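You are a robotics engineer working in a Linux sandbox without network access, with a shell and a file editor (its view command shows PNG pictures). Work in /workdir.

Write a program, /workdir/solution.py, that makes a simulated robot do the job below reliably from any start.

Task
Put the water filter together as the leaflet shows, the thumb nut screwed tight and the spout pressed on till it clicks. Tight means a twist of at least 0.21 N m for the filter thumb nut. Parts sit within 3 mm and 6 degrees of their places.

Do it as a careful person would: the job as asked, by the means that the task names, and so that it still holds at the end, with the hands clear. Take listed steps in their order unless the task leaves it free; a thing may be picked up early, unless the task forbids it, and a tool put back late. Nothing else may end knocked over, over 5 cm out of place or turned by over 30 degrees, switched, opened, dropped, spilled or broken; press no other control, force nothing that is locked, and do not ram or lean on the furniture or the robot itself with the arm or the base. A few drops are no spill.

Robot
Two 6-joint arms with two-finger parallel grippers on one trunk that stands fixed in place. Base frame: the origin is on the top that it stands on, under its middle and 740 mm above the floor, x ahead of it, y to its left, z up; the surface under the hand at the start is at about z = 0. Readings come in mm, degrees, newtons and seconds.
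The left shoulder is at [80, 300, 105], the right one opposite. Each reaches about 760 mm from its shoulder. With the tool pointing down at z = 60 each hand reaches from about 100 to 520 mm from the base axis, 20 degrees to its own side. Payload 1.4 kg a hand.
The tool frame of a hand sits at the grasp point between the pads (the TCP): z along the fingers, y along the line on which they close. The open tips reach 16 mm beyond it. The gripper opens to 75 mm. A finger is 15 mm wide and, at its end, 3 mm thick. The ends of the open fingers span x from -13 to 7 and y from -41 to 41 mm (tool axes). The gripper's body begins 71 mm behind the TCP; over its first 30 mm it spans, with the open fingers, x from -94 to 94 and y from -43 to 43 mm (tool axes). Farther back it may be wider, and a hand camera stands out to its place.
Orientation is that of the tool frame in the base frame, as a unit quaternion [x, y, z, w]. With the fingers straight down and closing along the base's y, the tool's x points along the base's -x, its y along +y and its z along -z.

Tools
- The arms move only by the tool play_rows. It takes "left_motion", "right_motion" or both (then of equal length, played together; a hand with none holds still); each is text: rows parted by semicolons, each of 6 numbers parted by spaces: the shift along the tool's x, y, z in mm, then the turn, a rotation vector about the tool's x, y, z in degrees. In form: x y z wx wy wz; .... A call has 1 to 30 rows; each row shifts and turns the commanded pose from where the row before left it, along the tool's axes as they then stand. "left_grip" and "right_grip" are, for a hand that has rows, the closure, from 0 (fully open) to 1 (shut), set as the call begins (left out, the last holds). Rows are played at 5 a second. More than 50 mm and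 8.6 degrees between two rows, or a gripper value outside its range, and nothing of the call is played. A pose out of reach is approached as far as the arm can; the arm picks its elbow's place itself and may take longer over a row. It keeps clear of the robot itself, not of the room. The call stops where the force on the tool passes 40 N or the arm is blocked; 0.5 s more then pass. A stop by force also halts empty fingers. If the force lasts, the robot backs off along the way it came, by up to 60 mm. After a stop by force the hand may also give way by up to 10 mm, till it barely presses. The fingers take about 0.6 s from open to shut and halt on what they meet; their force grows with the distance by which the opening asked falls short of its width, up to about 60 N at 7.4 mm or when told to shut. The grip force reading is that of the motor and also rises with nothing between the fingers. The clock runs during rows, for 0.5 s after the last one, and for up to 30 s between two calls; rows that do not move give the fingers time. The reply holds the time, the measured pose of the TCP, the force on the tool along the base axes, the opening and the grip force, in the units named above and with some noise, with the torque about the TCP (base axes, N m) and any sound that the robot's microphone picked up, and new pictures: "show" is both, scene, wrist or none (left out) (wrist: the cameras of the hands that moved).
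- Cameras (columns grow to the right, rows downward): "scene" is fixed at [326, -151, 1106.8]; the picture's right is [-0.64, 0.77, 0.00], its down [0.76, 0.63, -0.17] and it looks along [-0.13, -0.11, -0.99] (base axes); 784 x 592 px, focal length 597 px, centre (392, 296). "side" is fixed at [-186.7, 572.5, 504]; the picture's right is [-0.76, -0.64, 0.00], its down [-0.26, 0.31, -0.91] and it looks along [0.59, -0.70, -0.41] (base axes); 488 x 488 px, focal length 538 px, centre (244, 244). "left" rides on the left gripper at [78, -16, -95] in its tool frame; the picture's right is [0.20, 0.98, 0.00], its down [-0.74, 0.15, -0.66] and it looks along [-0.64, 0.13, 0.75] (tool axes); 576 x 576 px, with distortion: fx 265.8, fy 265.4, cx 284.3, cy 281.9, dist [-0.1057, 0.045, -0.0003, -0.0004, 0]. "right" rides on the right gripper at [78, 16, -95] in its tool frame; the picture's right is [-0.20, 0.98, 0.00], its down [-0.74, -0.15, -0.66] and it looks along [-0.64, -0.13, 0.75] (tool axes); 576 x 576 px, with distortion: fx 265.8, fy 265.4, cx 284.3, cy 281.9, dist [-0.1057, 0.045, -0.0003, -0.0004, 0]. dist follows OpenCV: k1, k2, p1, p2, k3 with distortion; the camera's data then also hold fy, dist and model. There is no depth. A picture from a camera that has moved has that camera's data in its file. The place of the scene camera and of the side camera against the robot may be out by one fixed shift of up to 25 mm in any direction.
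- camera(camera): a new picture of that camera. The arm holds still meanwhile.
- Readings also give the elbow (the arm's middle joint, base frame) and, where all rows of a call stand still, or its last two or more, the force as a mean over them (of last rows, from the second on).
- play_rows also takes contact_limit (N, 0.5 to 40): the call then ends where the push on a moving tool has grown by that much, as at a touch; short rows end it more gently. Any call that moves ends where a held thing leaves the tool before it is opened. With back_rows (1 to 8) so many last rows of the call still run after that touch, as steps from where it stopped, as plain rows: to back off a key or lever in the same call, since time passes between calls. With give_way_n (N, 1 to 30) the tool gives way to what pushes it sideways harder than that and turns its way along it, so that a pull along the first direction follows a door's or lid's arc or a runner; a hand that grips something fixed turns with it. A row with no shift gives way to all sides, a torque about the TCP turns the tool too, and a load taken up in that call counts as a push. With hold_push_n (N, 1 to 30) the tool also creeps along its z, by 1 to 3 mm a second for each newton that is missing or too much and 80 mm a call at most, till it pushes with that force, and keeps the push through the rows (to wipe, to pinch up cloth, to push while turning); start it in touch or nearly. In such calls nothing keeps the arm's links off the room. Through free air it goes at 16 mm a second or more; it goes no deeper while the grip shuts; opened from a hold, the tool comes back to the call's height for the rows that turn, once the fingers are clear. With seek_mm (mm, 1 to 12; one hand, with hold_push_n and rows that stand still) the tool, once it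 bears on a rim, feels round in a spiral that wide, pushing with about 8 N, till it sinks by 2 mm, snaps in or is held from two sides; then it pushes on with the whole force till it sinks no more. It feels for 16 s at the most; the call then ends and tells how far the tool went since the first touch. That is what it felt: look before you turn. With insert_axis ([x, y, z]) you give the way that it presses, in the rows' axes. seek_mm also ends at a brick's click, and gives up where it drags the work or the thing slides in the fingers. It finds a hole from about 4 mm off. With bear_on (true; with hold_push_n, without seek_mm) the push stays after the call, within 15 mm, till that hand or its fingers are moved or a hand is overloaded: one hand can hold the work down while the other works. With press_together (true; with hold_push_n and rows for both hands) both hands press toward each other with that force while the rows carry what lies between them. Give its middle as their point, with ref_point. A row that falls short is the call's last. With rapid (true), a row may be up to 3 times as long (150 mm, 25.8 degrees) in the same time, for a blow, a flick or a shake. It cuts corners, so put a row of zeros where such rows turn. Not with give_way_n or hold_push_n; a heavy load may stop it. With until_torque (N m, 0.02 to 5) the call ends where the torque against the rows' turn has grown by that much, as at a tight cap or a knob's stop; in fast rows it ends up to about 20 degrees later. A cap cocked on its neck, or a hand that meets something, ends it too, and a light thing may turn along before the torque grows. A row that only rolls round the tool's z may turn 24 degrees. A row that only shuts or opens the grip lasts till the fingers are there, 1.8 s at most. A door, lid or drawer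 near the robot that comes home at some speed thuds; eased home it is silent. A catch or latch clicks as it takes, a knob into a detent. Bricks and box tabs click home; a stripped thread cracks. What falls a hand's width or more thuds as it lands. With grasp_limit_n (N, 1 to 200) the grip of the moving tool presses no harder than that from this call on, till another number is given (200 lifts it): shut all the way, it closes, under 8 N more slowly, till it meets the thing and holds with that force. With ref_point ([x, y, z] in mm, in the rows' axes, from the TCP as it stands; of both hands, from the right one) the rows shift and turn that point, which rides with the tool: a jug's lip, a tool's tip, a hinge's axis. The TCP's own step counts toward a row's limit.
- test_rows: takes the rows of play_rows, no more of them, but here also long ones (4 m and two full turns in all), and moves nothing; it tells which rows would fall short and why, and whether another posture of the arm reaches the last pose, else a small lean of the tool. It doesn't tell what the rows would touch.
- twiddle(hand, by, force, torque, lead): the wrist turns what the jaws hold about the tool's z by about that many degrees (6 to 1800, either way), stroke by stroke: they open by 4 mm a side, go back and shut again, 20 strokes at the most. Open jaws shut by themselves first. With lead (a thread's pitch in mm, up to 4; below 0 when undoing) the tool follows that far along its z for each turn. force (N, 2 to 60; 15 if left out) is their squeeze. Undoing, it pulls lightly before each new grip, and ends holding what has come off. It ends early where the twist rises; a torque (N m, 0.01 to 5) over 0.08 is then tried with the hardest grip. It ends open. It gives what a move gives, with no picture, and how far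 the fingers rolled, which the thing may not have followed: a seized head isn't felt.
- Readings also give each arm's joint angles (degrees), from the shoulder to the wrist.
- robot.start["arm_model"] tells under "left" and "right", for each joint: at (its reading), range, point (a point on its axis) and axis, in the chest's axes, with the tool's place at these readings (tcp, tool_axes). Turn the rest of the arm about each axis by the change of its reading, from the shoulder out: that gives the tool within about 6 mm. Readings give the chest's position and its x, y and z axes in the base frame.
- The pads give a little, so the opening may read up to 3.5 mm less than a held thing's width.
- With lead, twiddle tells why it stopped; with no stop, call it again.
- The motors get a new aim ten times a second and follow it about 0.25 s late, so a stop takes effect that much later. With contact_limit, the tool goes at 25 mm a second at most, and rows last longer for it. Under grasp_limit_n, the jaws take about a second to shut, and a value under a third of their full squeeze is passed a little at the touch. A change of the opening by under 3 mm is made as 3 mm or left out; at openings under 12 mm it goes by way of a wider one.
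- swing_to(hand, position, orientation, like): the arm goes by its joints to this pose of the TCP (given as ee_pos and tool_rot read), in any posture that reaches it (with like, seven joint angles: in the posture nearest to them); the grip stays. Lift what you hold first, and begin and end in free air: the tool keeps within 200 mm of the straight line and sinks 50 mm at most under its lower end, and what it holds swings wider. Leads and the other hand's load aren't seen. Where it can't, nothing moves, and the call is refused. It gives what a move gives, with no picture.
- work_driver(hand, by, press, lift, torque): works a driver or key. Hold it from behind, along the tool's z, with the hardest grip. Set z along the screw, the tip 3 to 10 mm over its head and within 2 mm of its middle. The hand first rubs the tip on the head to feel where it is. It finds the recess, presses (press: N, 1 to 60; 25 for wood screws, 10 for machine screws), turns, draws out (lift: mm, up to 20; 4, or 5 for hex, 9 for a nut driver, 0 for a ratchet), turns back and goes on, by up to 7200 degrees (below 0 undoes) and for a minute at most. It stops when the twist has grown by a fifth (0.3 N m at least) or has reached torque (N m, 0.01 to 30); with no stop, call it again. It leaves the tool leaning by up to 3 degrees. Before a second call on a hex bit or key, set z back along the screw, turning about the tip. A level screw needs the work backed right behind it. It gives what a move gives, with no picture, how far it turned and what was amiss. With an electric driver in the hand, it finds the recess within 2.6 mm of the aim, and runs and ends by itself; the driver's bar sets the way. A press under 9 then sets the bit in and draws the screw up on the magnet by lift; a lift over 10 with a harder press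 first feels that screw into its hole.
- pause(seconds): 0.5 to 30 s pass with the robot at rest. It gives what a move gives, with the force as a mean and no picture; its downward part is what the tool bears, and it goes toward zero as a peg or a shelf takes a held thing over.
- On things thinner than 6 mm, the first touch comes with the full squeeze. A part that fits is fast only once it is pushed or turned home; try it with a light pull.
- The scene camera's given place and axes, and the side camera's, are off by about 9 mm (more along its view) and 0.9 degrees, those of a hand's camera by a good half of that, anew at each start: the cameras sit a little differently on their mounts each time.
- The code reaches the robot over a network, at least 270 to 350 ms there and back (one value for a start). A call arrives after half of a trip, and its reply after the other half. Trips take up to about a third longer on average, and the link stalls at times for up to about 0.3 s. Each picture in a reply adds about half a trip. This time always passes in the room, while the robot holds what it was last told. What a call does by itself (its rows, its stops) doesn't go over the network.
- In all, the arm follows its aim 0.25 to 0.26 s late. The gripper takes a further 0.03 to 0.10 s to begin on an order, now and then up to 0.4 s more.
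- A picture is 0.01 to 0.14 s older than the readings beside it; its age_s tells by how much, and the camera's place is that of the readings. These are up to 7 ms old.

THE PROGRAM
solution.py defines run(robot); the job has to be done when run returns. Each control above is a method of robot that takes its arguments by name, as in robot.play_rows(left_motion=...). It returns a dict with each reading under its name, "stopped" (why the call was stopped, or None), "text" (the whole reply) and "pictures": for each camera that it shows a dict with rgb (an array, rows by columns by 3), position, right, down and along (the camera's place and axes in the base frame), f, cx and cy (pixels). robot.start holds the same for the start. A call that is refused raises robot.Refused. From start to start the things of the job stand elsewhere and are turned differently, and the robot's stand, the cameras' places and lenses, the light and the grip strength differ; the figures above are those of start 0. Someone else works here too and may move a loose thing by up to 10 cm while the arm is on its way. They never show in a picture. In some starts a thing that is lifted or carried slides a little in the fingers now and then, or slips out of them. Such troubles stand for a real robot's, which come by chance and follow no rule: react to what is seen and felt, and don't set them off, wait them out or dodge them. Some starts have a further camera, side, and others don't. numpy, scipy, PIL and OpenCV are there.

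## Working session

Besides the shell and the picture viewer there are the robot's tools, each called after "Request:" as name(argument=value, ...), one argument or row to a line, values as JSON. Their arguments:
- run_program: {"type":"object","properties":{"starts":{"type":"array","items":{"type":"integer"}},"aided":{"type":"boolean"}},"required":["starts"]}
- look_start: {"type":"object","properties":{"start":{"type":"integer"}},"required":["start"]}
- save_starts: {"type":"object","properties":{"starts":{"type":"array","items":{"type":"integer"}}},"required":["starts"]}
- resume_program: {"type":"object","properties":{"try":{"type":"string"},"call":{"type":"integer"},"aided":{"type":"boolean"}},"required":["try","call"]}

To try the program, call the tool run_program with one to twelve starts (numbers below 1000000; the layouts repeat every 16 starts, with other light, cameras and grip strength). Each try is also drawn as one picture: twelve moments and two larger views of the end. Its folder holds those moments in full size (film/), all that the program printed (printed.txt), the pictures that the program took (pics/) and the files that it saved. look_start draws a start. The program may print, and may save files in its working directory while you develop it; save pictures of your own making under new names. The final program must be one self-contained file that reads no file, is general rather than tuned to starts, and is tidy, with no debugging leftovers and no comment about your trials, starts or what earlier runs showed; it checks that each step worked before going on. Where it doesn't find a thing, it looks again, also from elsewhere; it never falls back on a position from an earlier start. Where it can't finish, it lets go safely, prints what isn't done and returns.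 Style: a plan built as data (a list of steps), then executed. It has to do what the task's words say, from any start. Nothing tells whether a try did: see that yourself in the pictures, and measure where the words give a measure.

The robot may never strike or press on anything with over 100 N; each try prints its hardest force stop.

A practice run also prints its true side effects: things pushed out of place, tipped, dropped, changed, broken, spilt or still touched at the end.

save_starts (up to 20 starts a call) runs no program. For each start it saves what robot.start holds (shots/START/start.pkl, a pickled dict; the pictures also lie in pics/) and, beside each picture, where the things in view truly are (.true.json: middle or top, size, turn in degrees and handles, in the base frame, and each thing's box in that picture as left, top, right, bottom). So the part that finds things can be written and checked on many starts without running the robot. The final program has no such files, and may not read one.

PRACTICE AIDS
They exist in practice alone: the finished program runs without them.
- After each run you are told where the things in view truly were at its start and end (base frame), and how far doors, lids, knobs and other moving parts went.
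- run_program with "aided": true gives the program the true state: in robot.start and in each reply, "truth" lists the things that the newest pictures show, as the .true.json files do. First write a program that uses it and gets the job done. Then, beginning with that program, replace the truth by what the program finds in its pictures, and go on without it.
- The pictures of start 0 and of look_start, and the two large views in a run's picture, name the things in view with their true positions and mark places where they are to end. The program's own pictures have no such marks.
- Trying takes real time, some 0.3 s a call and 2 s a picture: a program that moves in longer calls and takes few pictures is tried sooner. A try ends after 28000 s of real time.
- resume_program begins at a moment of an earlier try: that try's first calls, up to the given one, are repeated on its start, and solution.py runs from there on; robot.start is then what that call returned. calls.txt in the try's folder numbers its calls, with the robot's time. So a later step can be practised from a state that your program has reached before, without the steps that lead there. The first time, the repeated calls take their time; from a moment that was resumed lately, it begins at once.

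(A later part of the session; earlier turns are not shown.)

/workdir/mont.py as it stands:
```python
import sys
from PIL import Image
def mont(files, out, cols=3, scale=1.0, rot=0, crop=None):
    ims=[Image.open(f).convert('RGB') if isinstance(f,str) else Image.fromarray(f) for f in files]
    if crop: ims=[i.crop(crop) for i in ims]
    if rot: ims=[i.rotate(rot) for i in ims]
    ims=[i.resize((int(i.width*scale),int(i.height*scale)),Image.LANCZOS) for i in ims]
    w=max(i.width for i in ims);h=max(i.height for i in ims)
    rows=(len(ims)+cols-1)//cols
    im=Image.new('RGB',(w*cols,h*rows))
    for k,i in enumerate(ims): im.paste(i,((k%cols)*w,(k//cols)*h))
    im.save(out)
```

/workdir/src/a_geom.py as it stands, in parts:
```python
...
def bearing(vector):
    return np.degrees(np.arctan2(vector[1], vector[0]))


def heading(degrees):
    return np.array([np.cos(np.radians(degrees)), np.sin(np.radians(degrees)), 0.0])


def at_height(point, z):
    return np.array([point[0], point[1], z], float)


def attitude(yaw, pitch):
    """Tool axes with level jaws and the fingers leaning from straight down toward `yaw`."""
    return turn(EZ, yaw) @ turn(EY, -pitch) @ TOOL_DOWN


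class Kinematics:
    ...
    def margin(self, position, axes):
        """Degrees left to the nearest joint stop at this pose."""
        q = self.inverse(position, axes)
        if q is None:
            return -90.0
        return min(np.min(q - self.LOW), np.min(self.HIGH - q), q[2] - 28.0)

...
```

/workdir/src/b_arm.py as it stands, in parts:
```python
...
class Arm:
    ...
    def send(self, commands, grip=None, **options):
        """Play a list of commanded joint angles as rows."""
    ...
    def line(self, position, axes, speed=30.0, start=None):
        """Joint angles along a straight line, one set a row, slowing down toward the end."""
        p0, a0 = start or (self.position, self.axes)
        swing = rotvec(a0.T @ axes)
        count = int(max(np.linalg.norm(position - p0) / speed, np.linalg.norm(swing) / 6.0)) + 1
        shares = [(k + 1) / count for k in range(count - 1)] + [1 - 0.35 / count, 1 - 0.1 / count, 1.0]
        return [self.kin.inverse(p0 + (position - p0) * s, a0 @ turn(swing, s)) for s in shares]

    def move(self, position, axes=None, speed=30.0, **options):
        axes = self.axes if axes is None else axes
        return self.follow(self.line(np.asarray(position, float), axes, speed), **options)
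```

Request:
run_program(
  starts=[15],
  aided=true,
)

```text
start 15: the program ran to its end; ended at 143 s after 50 calls; force stops 0; side effects: none; picture: runs/005_start15/film.png
truly, at the start (base frame, mm): filter base middle [356.0, 71.0, 82.0], turned 15.0 degrees; seal ring middle [191.0, 411.0, 15.0], turned -90.0 degrees; strainer disc middle [260.0, -172.0, 17.0], turned -90.0 degrees; carbon cartridge middle [380.0, -240.0, 21.0], turned -90.0 degrees; strainer disc middle [260.0, -240.0, 17.0], turned -90.0 degrees; resin cartridge middle [380.0, -308.0, 21.0], turned -90.0 degrees; strainer disc middle [260.0, -308.0, 17.0], turned -90.0 degrees; mineral cartridge middle [380.0, -172.0, 21.0], turned -90.0 degrees; filter sleeve middle [351.0, 411.0, 64.0], turned -90.0 degrees; filter lid middle [267.0, 356.0, 14.0], turned -90.0 degrees; filter thumb nut middle [192.0, 301.0, 16.0], turned -90.0 degrees; filter spout middle [329.0, 296.0, 66.0], turned -180.0 degrees; cartridge tray middle [330.0, -240.0, 9.0], turned -90.0 degrees; housing tray middle [267.0, 356.0, 10.0], turned -90.0 degrees; small yellow t-shirt middle [326.0, -488.0, 36.0], its own corners (two of the hem, then the upper outer ends) [[301.0, -536.0, 5.0], [309.0, -468.0, 5.0], [294.0, -404.0, 5.0], [367.0, -533.0, 5.0]], the middle of its top edge [344.0, -428.0, 40.0], 19% lying open; small washing tub middle [315.0, -480.0, 45.0], turned -90.0 degrees
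truly, at the end (base frame, mm): filter base middle [356.0, 71.0, 82.0], turned 15.0 degrees; seal ring middle [191.0, 411.0, 15.0], turned -90.0 degrees; strainer disc middle [260.0, -172.0, 17.0], turned -90.0 degrees; carbon cartridge middle [380.0, -240.0, 21.0], turned -90.0 degrees; strainer disc middle [260.0, -240.0, 17.0], turned -90.0 degrees; resin cartridge middle [380.0, -308.0, 21.0], turned -90.0 degrees; strainer disc middle [260.0, -308.0, 17.0], turned -90.0 degrees; mineral cartridge middle [380.0, -172.0, 21.0], turned -90.0 degrees; filter sleeve middle [351.0, 411.0, 64.0], turned -90.0 degrees; filter lid middle [267.0, 356.0, 14.0], turned -90.0 degrees; filter thumb nut middle [192.0, 301.0, 16.0], turned -90.0 degrees; filter spout middle [329.0, 296.0, 66.0], turned -180.0 degrees; housing tray middle [267.0, 356.0, 10.0], turned -90.0 degrees; filter leaflet middle [586.0, 36.0, 133.0], turned -88.0 degrees; cartridge tray middle [330.0, -240.0, 9.0], turned -90.0 degrees
 [1.38 0.52 0.44 1.55 2.99 1.43] None []
r carbon [ 380. -240.  160.] err [-0.4  5.8  0.4] dq [ 0.63  0.22 -0.34  0.17  0.47 -1.02] b [0.34 1.22 1.11 1.53 1.31 0.61] None []
r carbon [ 409.49 -234.47   65.  ] err [-1.59  0.17 -0.7 ] dq [ 0.13 -0.21  0.45 -0.14 -0.13 -0.03] b [0.38 1.26 1.04 1.5  1.29 0.61] None []
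r carbon [ 380. -240.   65.] err [-1.2  1.2 -2. ] dq [ 0.01 -0.07  0.55 -0.44  0.45 -0.07] b [0.38 1.24 0.96 1.44 1.29 0.61] None []
r carbon [ 380. -240.   65.] err [1.9 0.6 3.6] dq [-0.02  0.08 -0.88  0.65  0.1  -0.06] b [0.38 1.26 1.11 1.55 1.31 0.61] None []
r carbon [ 291.54 -256.59   50.  ] err [-4.84 -0.41 -0.6 ] dq [ 0.07 -0.41  0.52  0.55  0.04 -0.1 ] b [0.38 1.19 1.02 1.32 1.31 0.61] None []
r carbon [ 262.06 -262.11   50.  ] err [-1.06  1.81  0.6 ] dq [ 0.38 -0.25  0.05  0.16  0.17 -0.18] b [0.38 1.15 1.02 1.29 1.31 0.61] None []
r carbon [ 262.06 -262.11   50.  ] err [2.04 0.71 3.  ] dq [ 0.12  5.69 -4.73  3.87 -0.08 -0.14] b [0.4  2.07 1.77 2.61 1.31 0.61] None ['right hand out of reach, approached as far as the arm can']
r carbon [ 321.03 -251.06  160.  ] err [ 4.07 -0.74 -4.3 ] dq [-0.38  4.66 -3.61  3.22  0.24  0.46] b [0.4  0.52 0.44 1.73 1.31 0.61] None []
r  [356. -29. 230.] err [11.4 -6.  10.1] dq [-3.07  2.05 -5.44  2.58  3.7   1.61] b [1.38 0.52 0.44 1.25 2.01 0.97] None []
skip [393.42 117.9  210.  ] 51.41560569316351 20 -90.0
skip [356.  71. 210.] 51.41560569316351 20 -90.0
r base [356.  71. 200.] err [-5.7  4.6 13.6] dq [-0.16 -0.28 -2.35  1.08  2.79 -0.67] b [1.38 0.56 0.44 1.66 0.74 1.26] None []
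r base [343.53  55.37 200.  ] err [-2.53  0.33 -9.3 ] dq [-0.19 -0.5   2.68 -2.12  1.11 -0.55] b [1.38 0.52 0.44 1.24 1.05 1.26] None []
r base [356.  71. 200.] err [13.5 -9.7  7.2] dq [-1.66  2.98 -7.25  4.36 -0.79  0.71] b [0.82 0.52 0.44 0.64 1.29 1.12] None []
r base [356.  71. 200.] err [-3.1  3.2  8. ] dq [ 0.33 -0.81 -0.27 -0.29  0.4  -0.73] b [0.7  0.67 0.44 0.7  1.41 0.86] None []
r base [312.34  16.28 200.  ] err [ -6.54 -14.68 -24.7 ] dq [-0.92 -2.73  7.52 -3.44  0.49 -0.99] b [0.42 0.52 0.44 0.64 1.26 1.17] None []
r base [299.87   0.65 120.  ] err [-7.67 -9.35 -4.4 ] dq [ 0.22 -2.34  3.15 -0.6  -0.42  0.07] b [0.34 0.52 0.44 0.64 1.12 1.16] None []
r base [299.87   0.65  70.  ] err [-5.97 -5.05  7.  ] dq [ 0.26 -3.61  3.16 -1.64 -0.05  0.03] b [0.34 1.68 1.63 1.26 1.14 1.16] None []
r base [299.87   0.65 200.  ] err [9.43 3.65 7.  ] dq [-0.72  0.92 -1.82 -0.53  0.01  0.19] b [0.34 1.96 1.27 1.36 1.14 1.16] None []
```

```bash
cd /workdir; head -34 runs/005_start15/printed.txt | sed -E 's/ +/ /g; s/None//; s/\[\]//; s/hand out of reach.*//' | cut -c1-170; python3 -c "
from mont import *
import pickle
L=pickle.load(open('runs/005_start15/log.pkl','rb'))
print([(i,l['tag']) for i,l in enumerate(L)])
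mont([l['pic']['rgb'] for l in L[:9]],'v/a.png',rot=180)
mont([l['pic']['rgb'] for l in L[9:21]],'v/b.png',rot=180,cols=4,scale=0.85)"
```

```text
l [400. 290. 170.] err [ 2.5 0.6 -1.8] dq [-0.12 0.22 0.18 -0.67 0.49 0.05] b [0.54 1.33 1.08 1.48 1.28 0.99]  
r [ 380. -300. 170.] err [ 1.2 -2.4 -1.6] dq [-0.24 0.03 0.35 -0.56 -0.26 0.39] b [0.53 1.3 1.06 1.5 1.31 0.96]  
l [356. 171. 230.] err [-7. -2.4 -0.4] dq [-0.53 -0.66 0.65 0.58 -0.67 0.03] b [0.46 1.22 1.29 1.27 1.05 1. ]  
skip [403.46 34.29 210. ] -37.727279836124495 20 -1.1860711891017672
l base [356. 71. 210.] err [0.5 2.4 0.1] dq [ 0.23 -0.09 0.08 0.17 0.38 0.49] b [0.5 1.26 1.3 1.24 0.93 0.85]  
l base [356. 71. 200.] err [ 0.9 -1.2 -2.2] dq [-0.01 0.41 -0.02 -0.18 -0.17 -0.25] b [0.5 1.38 1.31 1.17 0.88 0.78]  
l base [340.18 83.24 200. ] err [1.72 3.16 2.4 ] dq [ 0.54 -0.5 0.15 -0.2 0.09 0.08] b [0.5 1.29 1.28 1.13 0.88 0.78]  
l base [356. 71. 200.] err [ 1.3 0.9 -2.6] dq [ 0.17 0.54 -0.18 0.22 0.12 -0.09] b [0.53 1.1 1.22 1.06 0.85 0.8 ]  
l base [356. 71. 200.] err [1.4 0.8 1.6] dq [ 0.05 0.05 -0.42 0.18 0.33 -0.19] b [0.51 1.09 1.14 1.06 0.96 0.74]  
l base [300.63 113.83 200. ] err [0.27 0.27 1.1 ] dq [ 0.17 -0.17 -0.01 -0.09 -0.26 -0.27] b [0.56 1.04 1.14 1.04 1.04 0.82]  
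l base [284.82 126.07 120. ] err [-1.62 -0.87 -0.1 ] dq [-0.49 -0.11 0.05 0.14 0.34 0.33] b [0.56 1.01 1.13 1.06 1.04 0.82]  
l base [284.82 126.07 70. ] err [-1.32 -0.27 -1.7 ] dq [-0.06 0.14 0.2 -0.06 -0.19 0.19] b [0.58 0.96 1.1 1.05 1.04 0.82]  
l base [284.82 126.07 200. ] err [-0.52 2.73 1.5 ] dq [ 0.34 -0.33 -0.17 0.53 0.03 -0.11] b [0.58 0.87 1.04 0.85 1.04 0.82]  
l [330. 330. 200.] err [ 1.2 1.3 -1.4] dq [ 0.33 0.28 0.07 -0.25 -0.2 -0.18] b [0.52 0.79 1.05 0.9 1.08 0.77]  
l spout [359. 295.55 170. ] err [-0.1 -3.05 -1.7 ] dq [-0.7 0.22 0.13 -0.04 0.39 0.67] b [0.23 0.75 1. 0.88 1.02 0.49]  
l spout [329. 296. 170.] err [-0.5 -2.2 2.3] dq [-0.19 -0.24 -0.29 0.28 -0.39 0.21] b [0.28 0.68 1.06 0.94 0.86 0.55]  
l spout [329. 296. 170.] err [-0.9 1.4 -2.7] dq [ 0.13 -0.26 0.83 -0.55 0.19 -0.23] b [0.32 0.76 1.32 1.11 0.81 0.62]  
l spout [329. 296. 170.] err [1.2 0.7 1.8] dq [ 0.02 0.33 -0.68 0.36 0.15 -0.05] b [0.31 0.69 1.19 1.04 0.85 0.6 ]  
l sleeve [379.03 421.69 170. ] err [ 0.67 -0.59 0.4 ] dq [ 0.06 0.04 -0.13 0.02 -0.52 -0.48] b [0.3 0.69 1.17 1.04 1.01 0.75]  
l sleeve [351. 411. 170.] err [ 0.4 0. -3. ] dq [-0.19 0.36 0.25 -0.21 0.43 0.46] b [0.3 0.82 1.07 0.96 0.93 0.66]  
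l lid [267. 356. 160.] err [-0.4 -0.7 -1.3] dq [ 0.14 -0.19 0.44 -0.26 -0.41 -0.15] b [0.34 0.88 1.21 1.04 0.78 0.66]  
l lid [267. 356. 90.] err [2. 0. 0.7] dq [-0.05 0.14 -0.27 -0.16 -0.08 0.15] b [0.34 0.86 1.3 0.99 0.81 0.66]  
l lid [267. 356. 55.] err [-0.1 -0.3 -0.2] dq [ 0.08 -0.33 0.29 -0.23 -0.26 -0.26] b [0.34 0.74 1.25 0.94 0.81 0.66]  
l lid [267. 356. 160.] err [-0.5 -0.6 1.6] dq [-0.15 -0.15 -0.26 0.32 0.17 0.53] b [0.34 0.79 1.17 0.84 0.81 0.66]  
l nut [192. 301. 160.] err [-0.6 0.2 1.1] dq [-0.13 -0.53 -0.02 0.03 0.21 0.13] b [0.32 0.62 1.17 0.83 0.81 0.64]  
l nut [222. 301.23 60. ] err [-16.3 0.07 33.1 ] dq [ 0.04 -5.04 -4.83 9.66 0.09 0.21] b [0.32 2.2 2.08 4. 0.81 0.64]  ['left 
l nut [192. 301. 50.] err [16.7 0.2 43.1] dq [ -0.03 2.52 -11.03 7.6 0.09 0.16] b [0.32 2.2 2.08 4. 0.81 0.64]  ['left 
l nut [192. 301. 50.] err [35.1 0.1 63.3] dq [ 0.05 18.05 -19.93 6.7 -0.11 0.01] b [0.32 3.25 2.75 4. 0.81 0.64]  ['left 
l nut [192. 301. 160.] err [20.6 1. 19.4] dq [ -0.11 13.74 -11.55 6.85 0.6 0.79] b [0.32 0.52 0.44 1.95 0.81 0.64]  ['left 
l ring [191. 411. 160.] err [19. -7.8 14.2] dq [-10.72 -0.06 -2.81 -0.18 7.79 8.94] b [1.38 0.52 1.3 1.9 2.51 0.4 ]  
l ring [213.89 430.39 60. ] err [-25.89 -20.69 17.4 ] dq [ -0.7 -11.9 3.73 5.18 1.31 1.05] b [1.38 0.52 0.6 2.87 2.74 0.87]  
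l ring [191. 411. 50.] err [-2.7 -1.3 27.1] dq [-0.62 -5.14 -3.17 5.24 1.14 0.98] b [1.38 0.52 0.6 2.87 2.74 0.87]  ['left 
l ring [191. 411. 50.] err [ 6.8 4.6 42. ] dq [ -1.74 11.64 -15.89 12.69 1.8 0.87] b [1.38 3.25 2.75 4. 2.99 0.87]  ['left 
l ring [191. 411. 160.] err [26.3 12.8 15.8] dq [ -1.45 14. -13.05 6.94 -0.02 2.73] b [1.38 0.52 0.44 1.55 2.99 1.43]  
[(0, 'base'), (1, 'base'), (2, 'base'), (3, 'base'), (4, 'base'), (5, 'base'), (6, 'base'), (7, 'base'), (8, 'base'), (9, 'spout'), (10, 'spout'), (11, 'spout'), (12, 'spout'), (13, 'sleeve'), (14, 'sleeve'), (15, 'lid'), (16, 'lid'), (17, 'lid'), (18, 'lid'), (19, 'nut'), (20, 'nut'), (21, 'nut'), (22, 'nut'), (23, 'nut'), (24, 'ring'), (25, 'ring'), (26, 'ring'), (27, 'ring'), (28, 'ring'), (29, 'carbon'), (30, 'carbon'), (31, 'carbon'), (32, 'carbon'), (33, 'carbon'), (34, 'carbon'), (35, 'carbon'), (36, 'carbon'), (37, 'base'), (38, 'base'), (39, 'base'), (40, 'base'), (41, 'base'), (42, 'base'), (43, 'base'), (44, 'base')]
```

View /workdir/v/a.png

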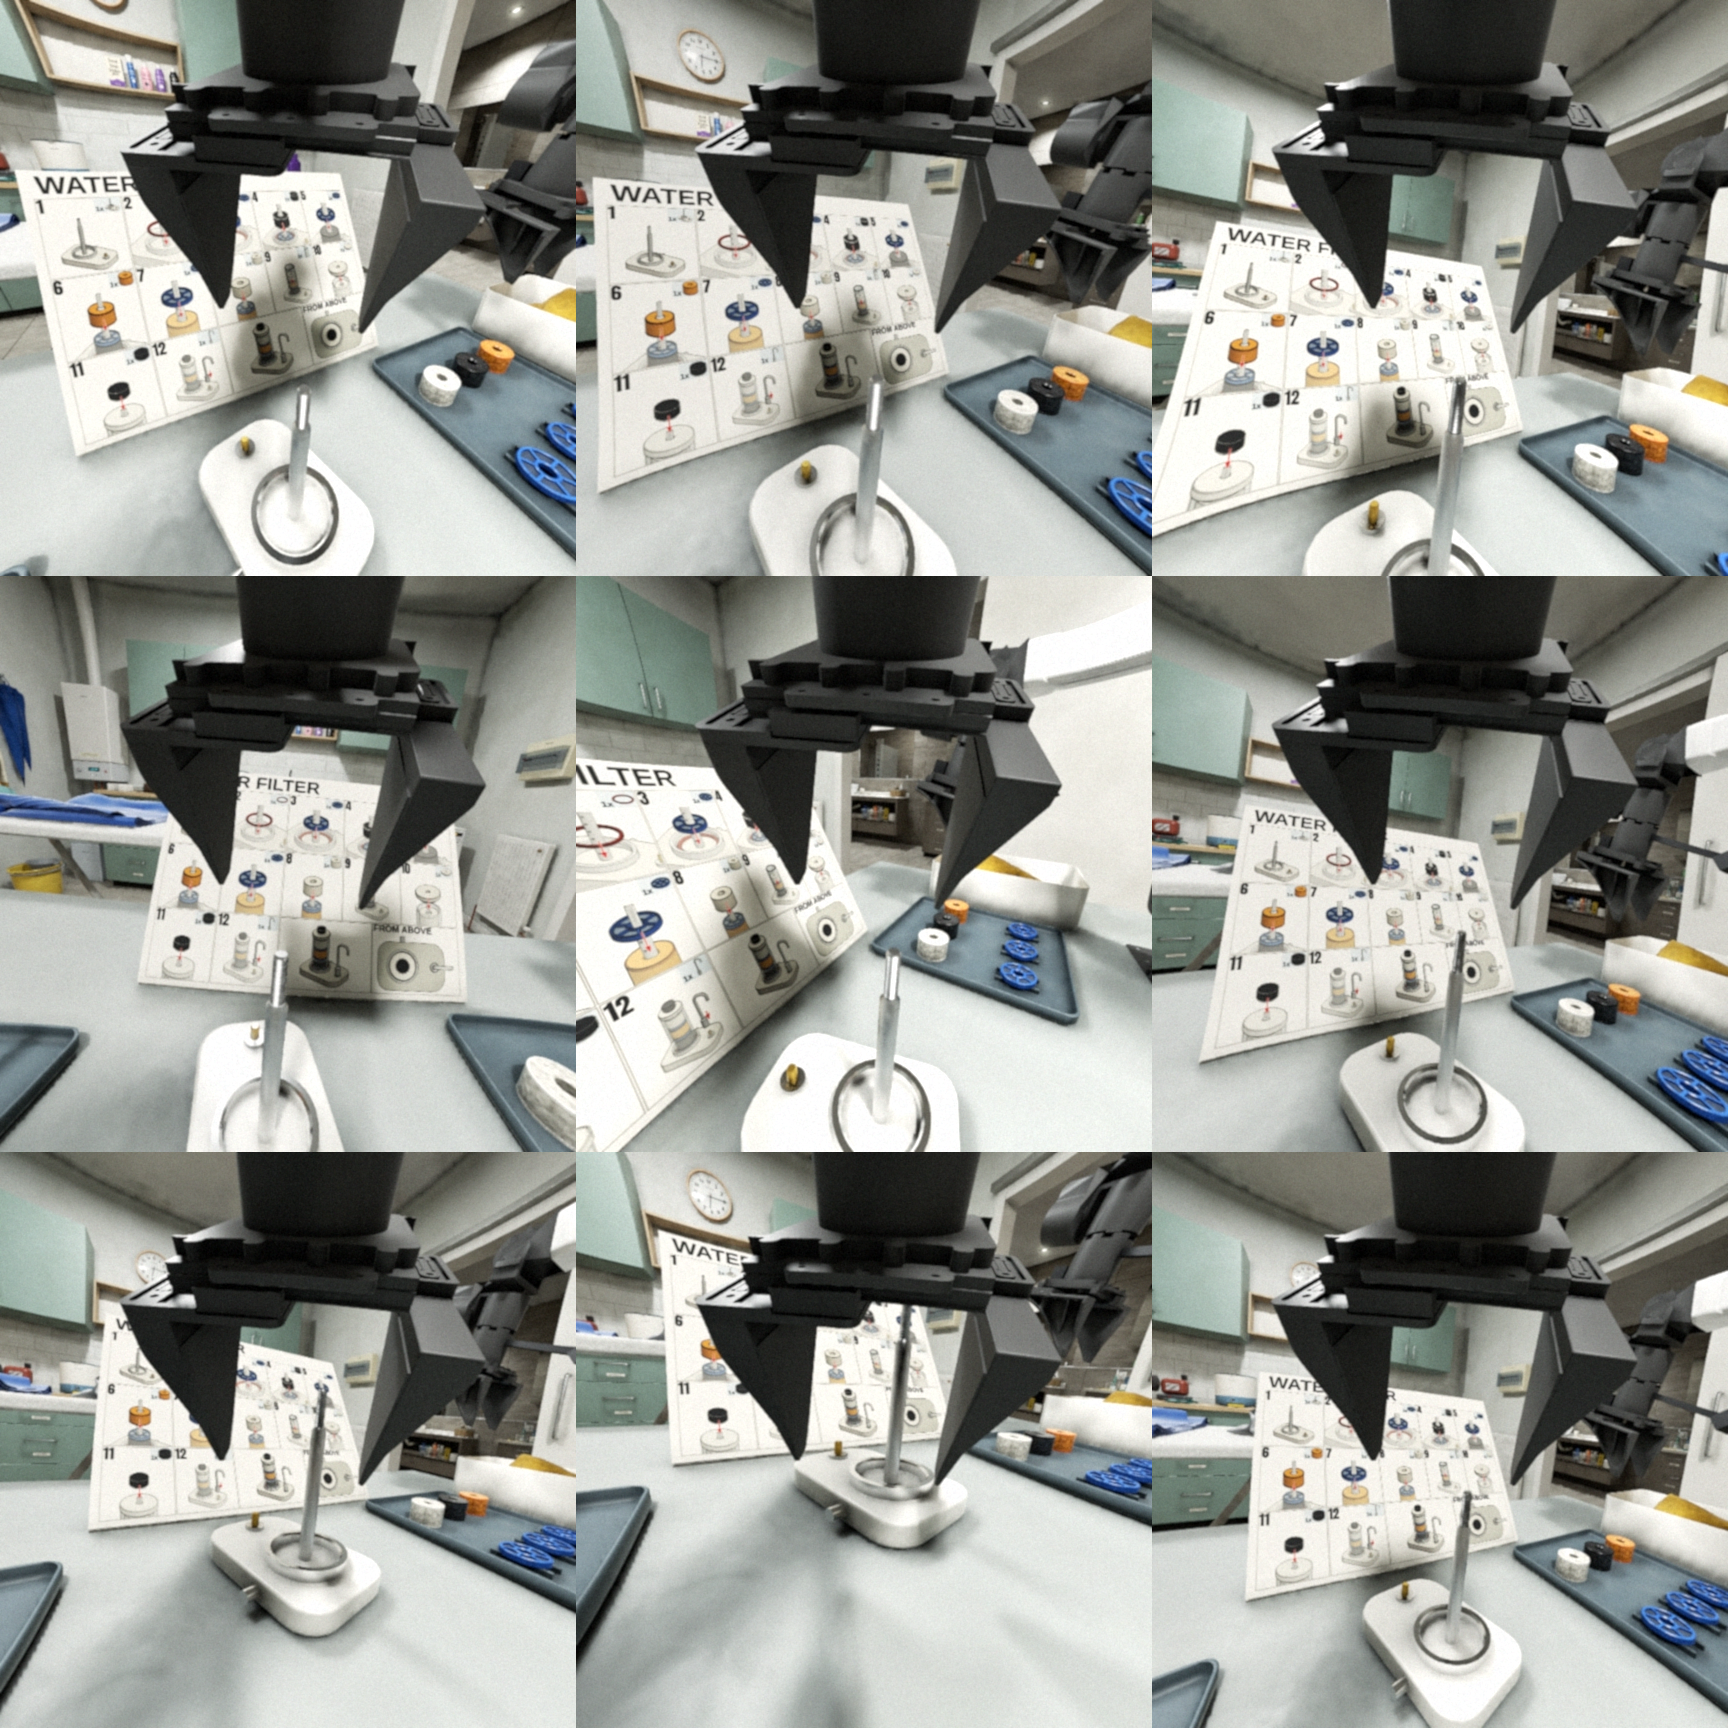

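View /workdir/v/b.png

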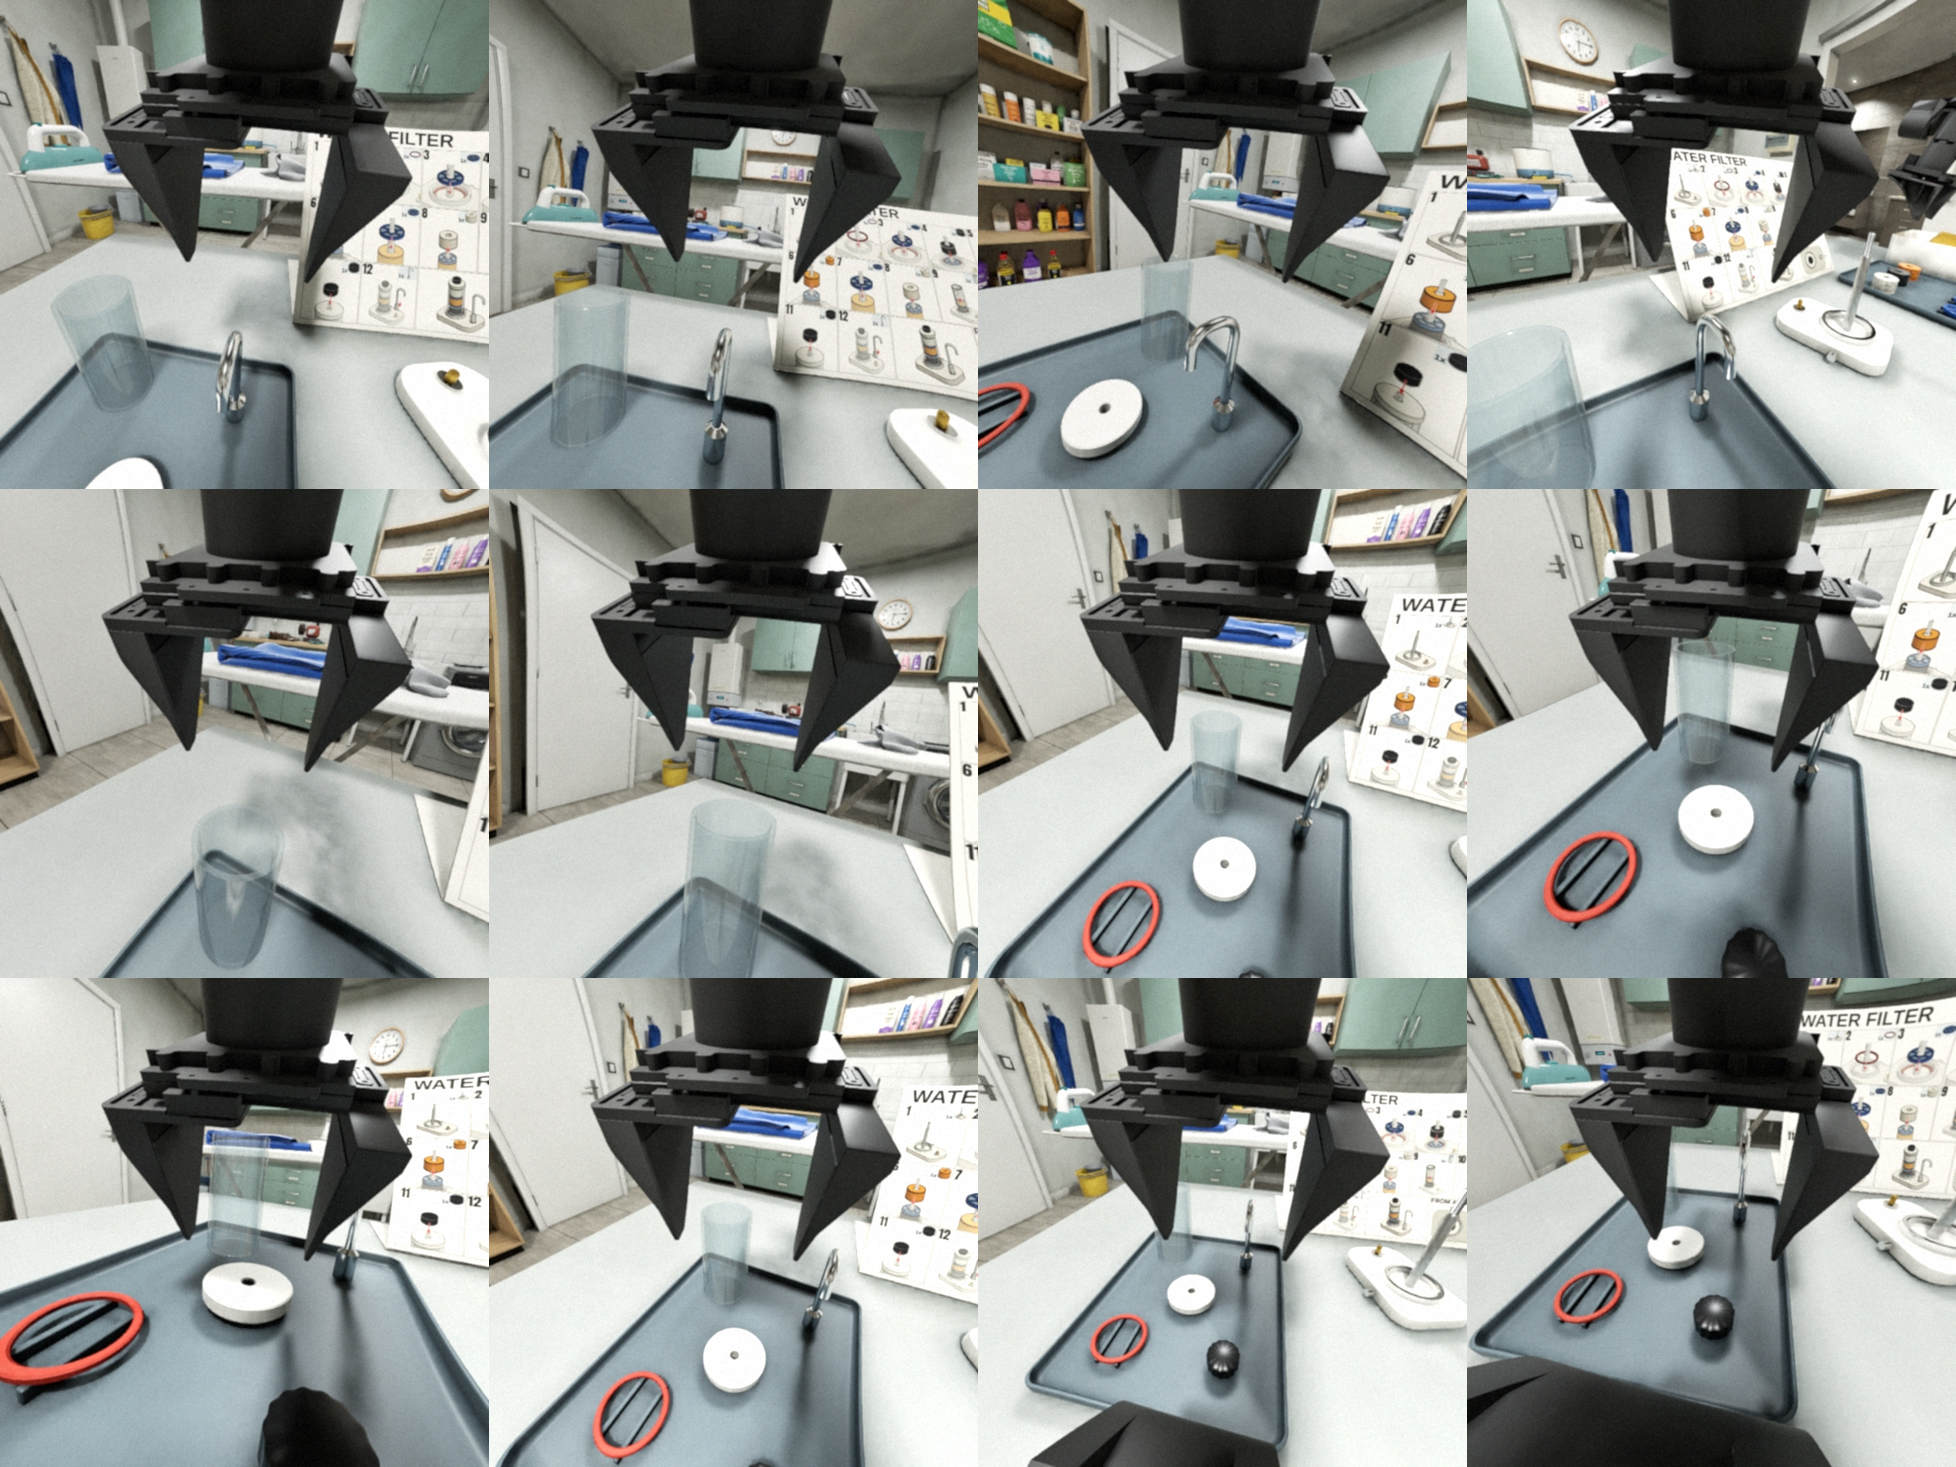

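```bash
cd /workdir; python3 -c "
from mont import *
import pickle
L=pickle.load(open('runs/005_start15/log.pkl','rb'))
mont([L[i]['pic']['rgb'] for i in (21,25,26,30,31,32,33,34,35)],'v/a.png',rot=180,cols=3,scale=1.3,crop=(90,60,490,380))"
```

```text
(no output)
```

View /workdir/v/a.png

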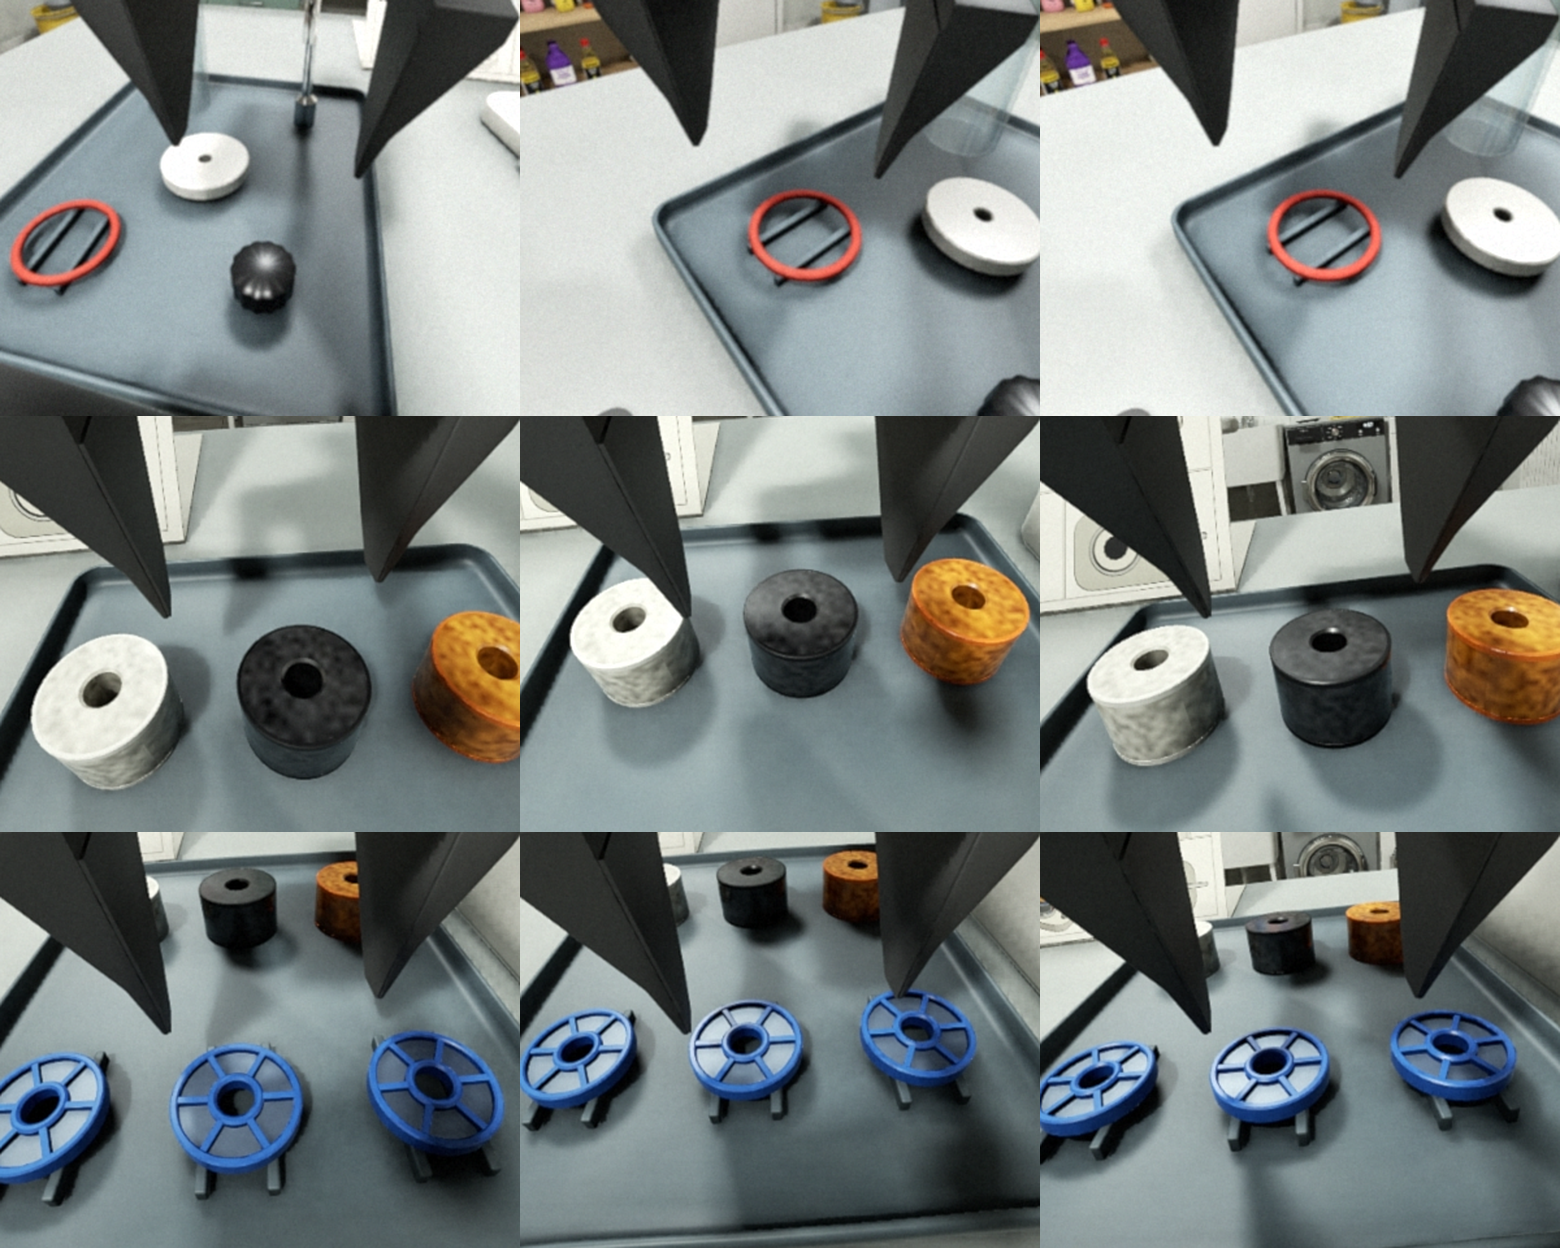

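```bash
cd /workdir
python3 -c "
import numpy as np, cv2
from PIL import Image
out=[]
for h,s in (('left',0),('right',3)):
    im=np.array(Image.open(f'shots/{s}/pics/000_{h}.png').convert('RGB'))[215:465,70:510]
    im=(255*(im/255)**0.5).astype(np.uint8)
    im=cv2.resize(im,None,fx=2,fy=2,interpolation=cv2.INTER_CUBIC)
    for x in range(100,510,50): cv2.putText(im,str(x),((x-70)*2,12),0,0.4,(255,0,0)); cv2.line(im,((x-70)*2,0),((x-70)*2,20),(255,0,0))
    for y in range(250,465,50): cv2.putText(im,str(y),(0,(y-215)*2),0,0.4,(255,0,0)); cv2.line(im,(0,(y-215)*2),(30,(y-215)*2),(255,0,0))
    out.append(im)
Image.fromarray(np.hstack(out)).save('v/a.png')"
```

```text
(no output)
```

View /workdir/v/a.png

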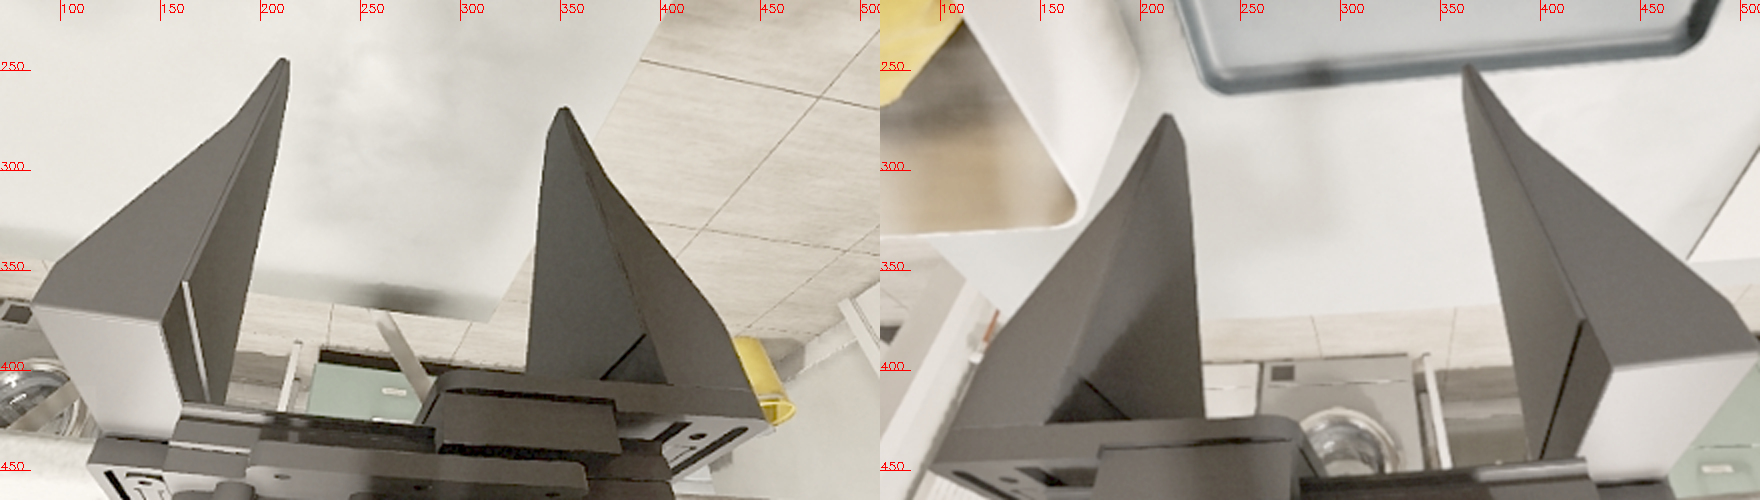

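Request:
save_starts(
  starts=[16,17,18,19,20,21,22,23,24,25,26,27,28,29,30,31],
)

```text
shots/16: start.pkl, pics/000_scene.true.json, pics/000_right.true.json, pics/000_left.true.json, pics/000_side.true.json
shots/17: start.pkl, pics/000_scene.true.json, pics/000_right.true.json, pics/000_left.true.json, pics/000_side.true.json
shots/18: start.pkl, pics/000_scene.true.json, pics/000_right.true.json, pics/000_left.true.json, pics/000_side.true.json
shots/19: start.pkl, pics/000_scene.true.json, pics/000_right.true.json, pics/000_left.true.json, pics/000_side.true.json
shots/20: start.pkl, pics/000_scene.true.json, pics/000_right.true.json, pics/000_left.true.json, pics/000_side.true.json
shots/21: start.pkl, pics/000_scene.true.json, pics/000_right.true.json, pics/000_left.true.json, pics/000_side.true.json
shots/22: start.pkl, pics/000_scene.true.json, pics/000_right.true.json, pics/000_left.true.json, pics/000_side.true.json
shots/23: start.pkl, pics/000_scene.true.json, pics/000_right.true.json, pics/000_left.true.json, pics/000_side.true.json
shots/24: start.pkl, pics/000_scene.true.json, pics/000_right.true.json, pics/000_left.true.json, pics/000_side.true.json
shots/25: start.pkl, pics/000_scene.true.json, pics/000_right.true.json, pics/000_left.true.json, pics/000_side.true.json
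shots/26: start.pkl, pics/000_scene.true.json, pics/000_right.true.json, pics/000_left.true.json, pics/000_side.true.json
shots/27: start.pkl, pics/000_scene.true.json, pics/000_right.true.json, pics/000_left.true.json, pics/000_side.true.json
shots/28: start.pkl, pics/000_scene.true.json, pics/000_right.true.json, pics/000_left.true.json, pics/000_side.true.json
shots/29: start.pkl, pics/000_scene.true.json, pics/000_right.true.json, pics/000_left.true.json, pics/000_side.true.json
shots/30: start.pkl, pics/000_scene.true.json, pics/000_right.true.json, pics/000_left.true.json, pics/000_side.true.json
shots/31: start.pkl, pics/000_scene.true.json, pics/000_right.true.json, pics/000_left.true.json, pics/000_side.true.json
```

```bash
cd /workdir; cat > exp3.py <<'EOF'
import pickle
np.set_printoptions(suppress=True,linewidth=200,precision=2)
LOG=[]
def note(A,r,tag):
    LOG.append(dict(tag=tag,arm=A.name,q=A.q.copy(),cq=A.command-A.play[:,0],p=A.position,R=A.axes,gap=A.gap,pic=r['pictures'][A.name],truth=r.get('truth')))
def go(A,p,yaw,pitch,tag='',show='wrist'):
    p=np.array(p,float);R=attitude(yaw,pitch)
    mg=A.kin.margin(p,R)
    if mg<2.5:
        return
    r=A.move(p,R,**({'show':show} if show else {}))
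    bad=[v for k,v in r.items() if 'reach' in k]
    if bad or r['stopped']: print(A.name[0],tag,p,r['stopped'],bad)
    if show: note(A,r,tag)
def run(robot):
    L=Arm(robot,'left');R=Arm(robot,'right')
    T={}
    for t in robot.start['truth']: T[t['name']]=np.array(t['centre'])
    def around(A,c,tag,views):
        yaw0=bearing(c-A.kin.foot)
        for dy,pitch,fwd,z in views:
            yaw=yaw0+dy
            go(A,at_height(c+heading(yaw)*fwd,z),yaw,pitch,tag)
    for A in (L,R):
        A.move(A.position+[0,0,25],A.axes)
        go(A,A.kin.foot*[1,1,0]+heading(bearing(A.position-A.kin.foot))*300+[0,0,210],bearing(A.position-A.kin.foot),18,show=None)
    go(L,[280,200,200],-25,15,show=None)
    go(R,[280,-330,215],0,18,show=None)
    for A in (L,R):
        for g in (0,0.25,0.5,0.75,1,0.6,0):
            note(A,A.send([A.command]*6,grip=g,show='wrist'),'gap')
    b=T['filter base']
    V=[(0,20,0,210),(30,25,0,205),(60,30,0,200),(0,30,-20,200),(-30,25,0,205),(-60,30,0,200),(0,45,-70,200),(0,50,-120,240),(0,15,-90,180),(0,5,-90,140),(30,10,-90,120),(0,40,-100,120),(0,20,-95,60),(-30,20,-95,80),(0,40,-100,200),(0,30,-100,240)]
    A,O=(R,L) if b[1]<0 else (L,R)
    around(A,b,'base',V)
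    go(A,[280,360*A.side,220],10*A.side,20,show=None)
    around(O,b,'base',V)
    go(O,[280,330*O.side,220],0,20,show=None)
    V=[(0,15,0,160),(30,15,0,130),(-30,15,0,130),(0,10,0,70),(0,30,0,65),(20,20,0,70),(-20,20,0,70),(0,30,-20,200)]
    around(R,T['carbon cartridge'],'carbon',V)
    around(L,T['filter lid'],'lid',[(0,15,0,160),(30,20,0,160),(-30,20,0,160),(0,20,-30,90),(0,30,0,60),(0,40,-10,60),(0,20,0,160)])
    pickle.dump(LOG,open('log.pkl','wb'))
EOF
cat src/a_geom.py src/b_arm.py exp3.py > solution.py
```

```text
(no output)
```

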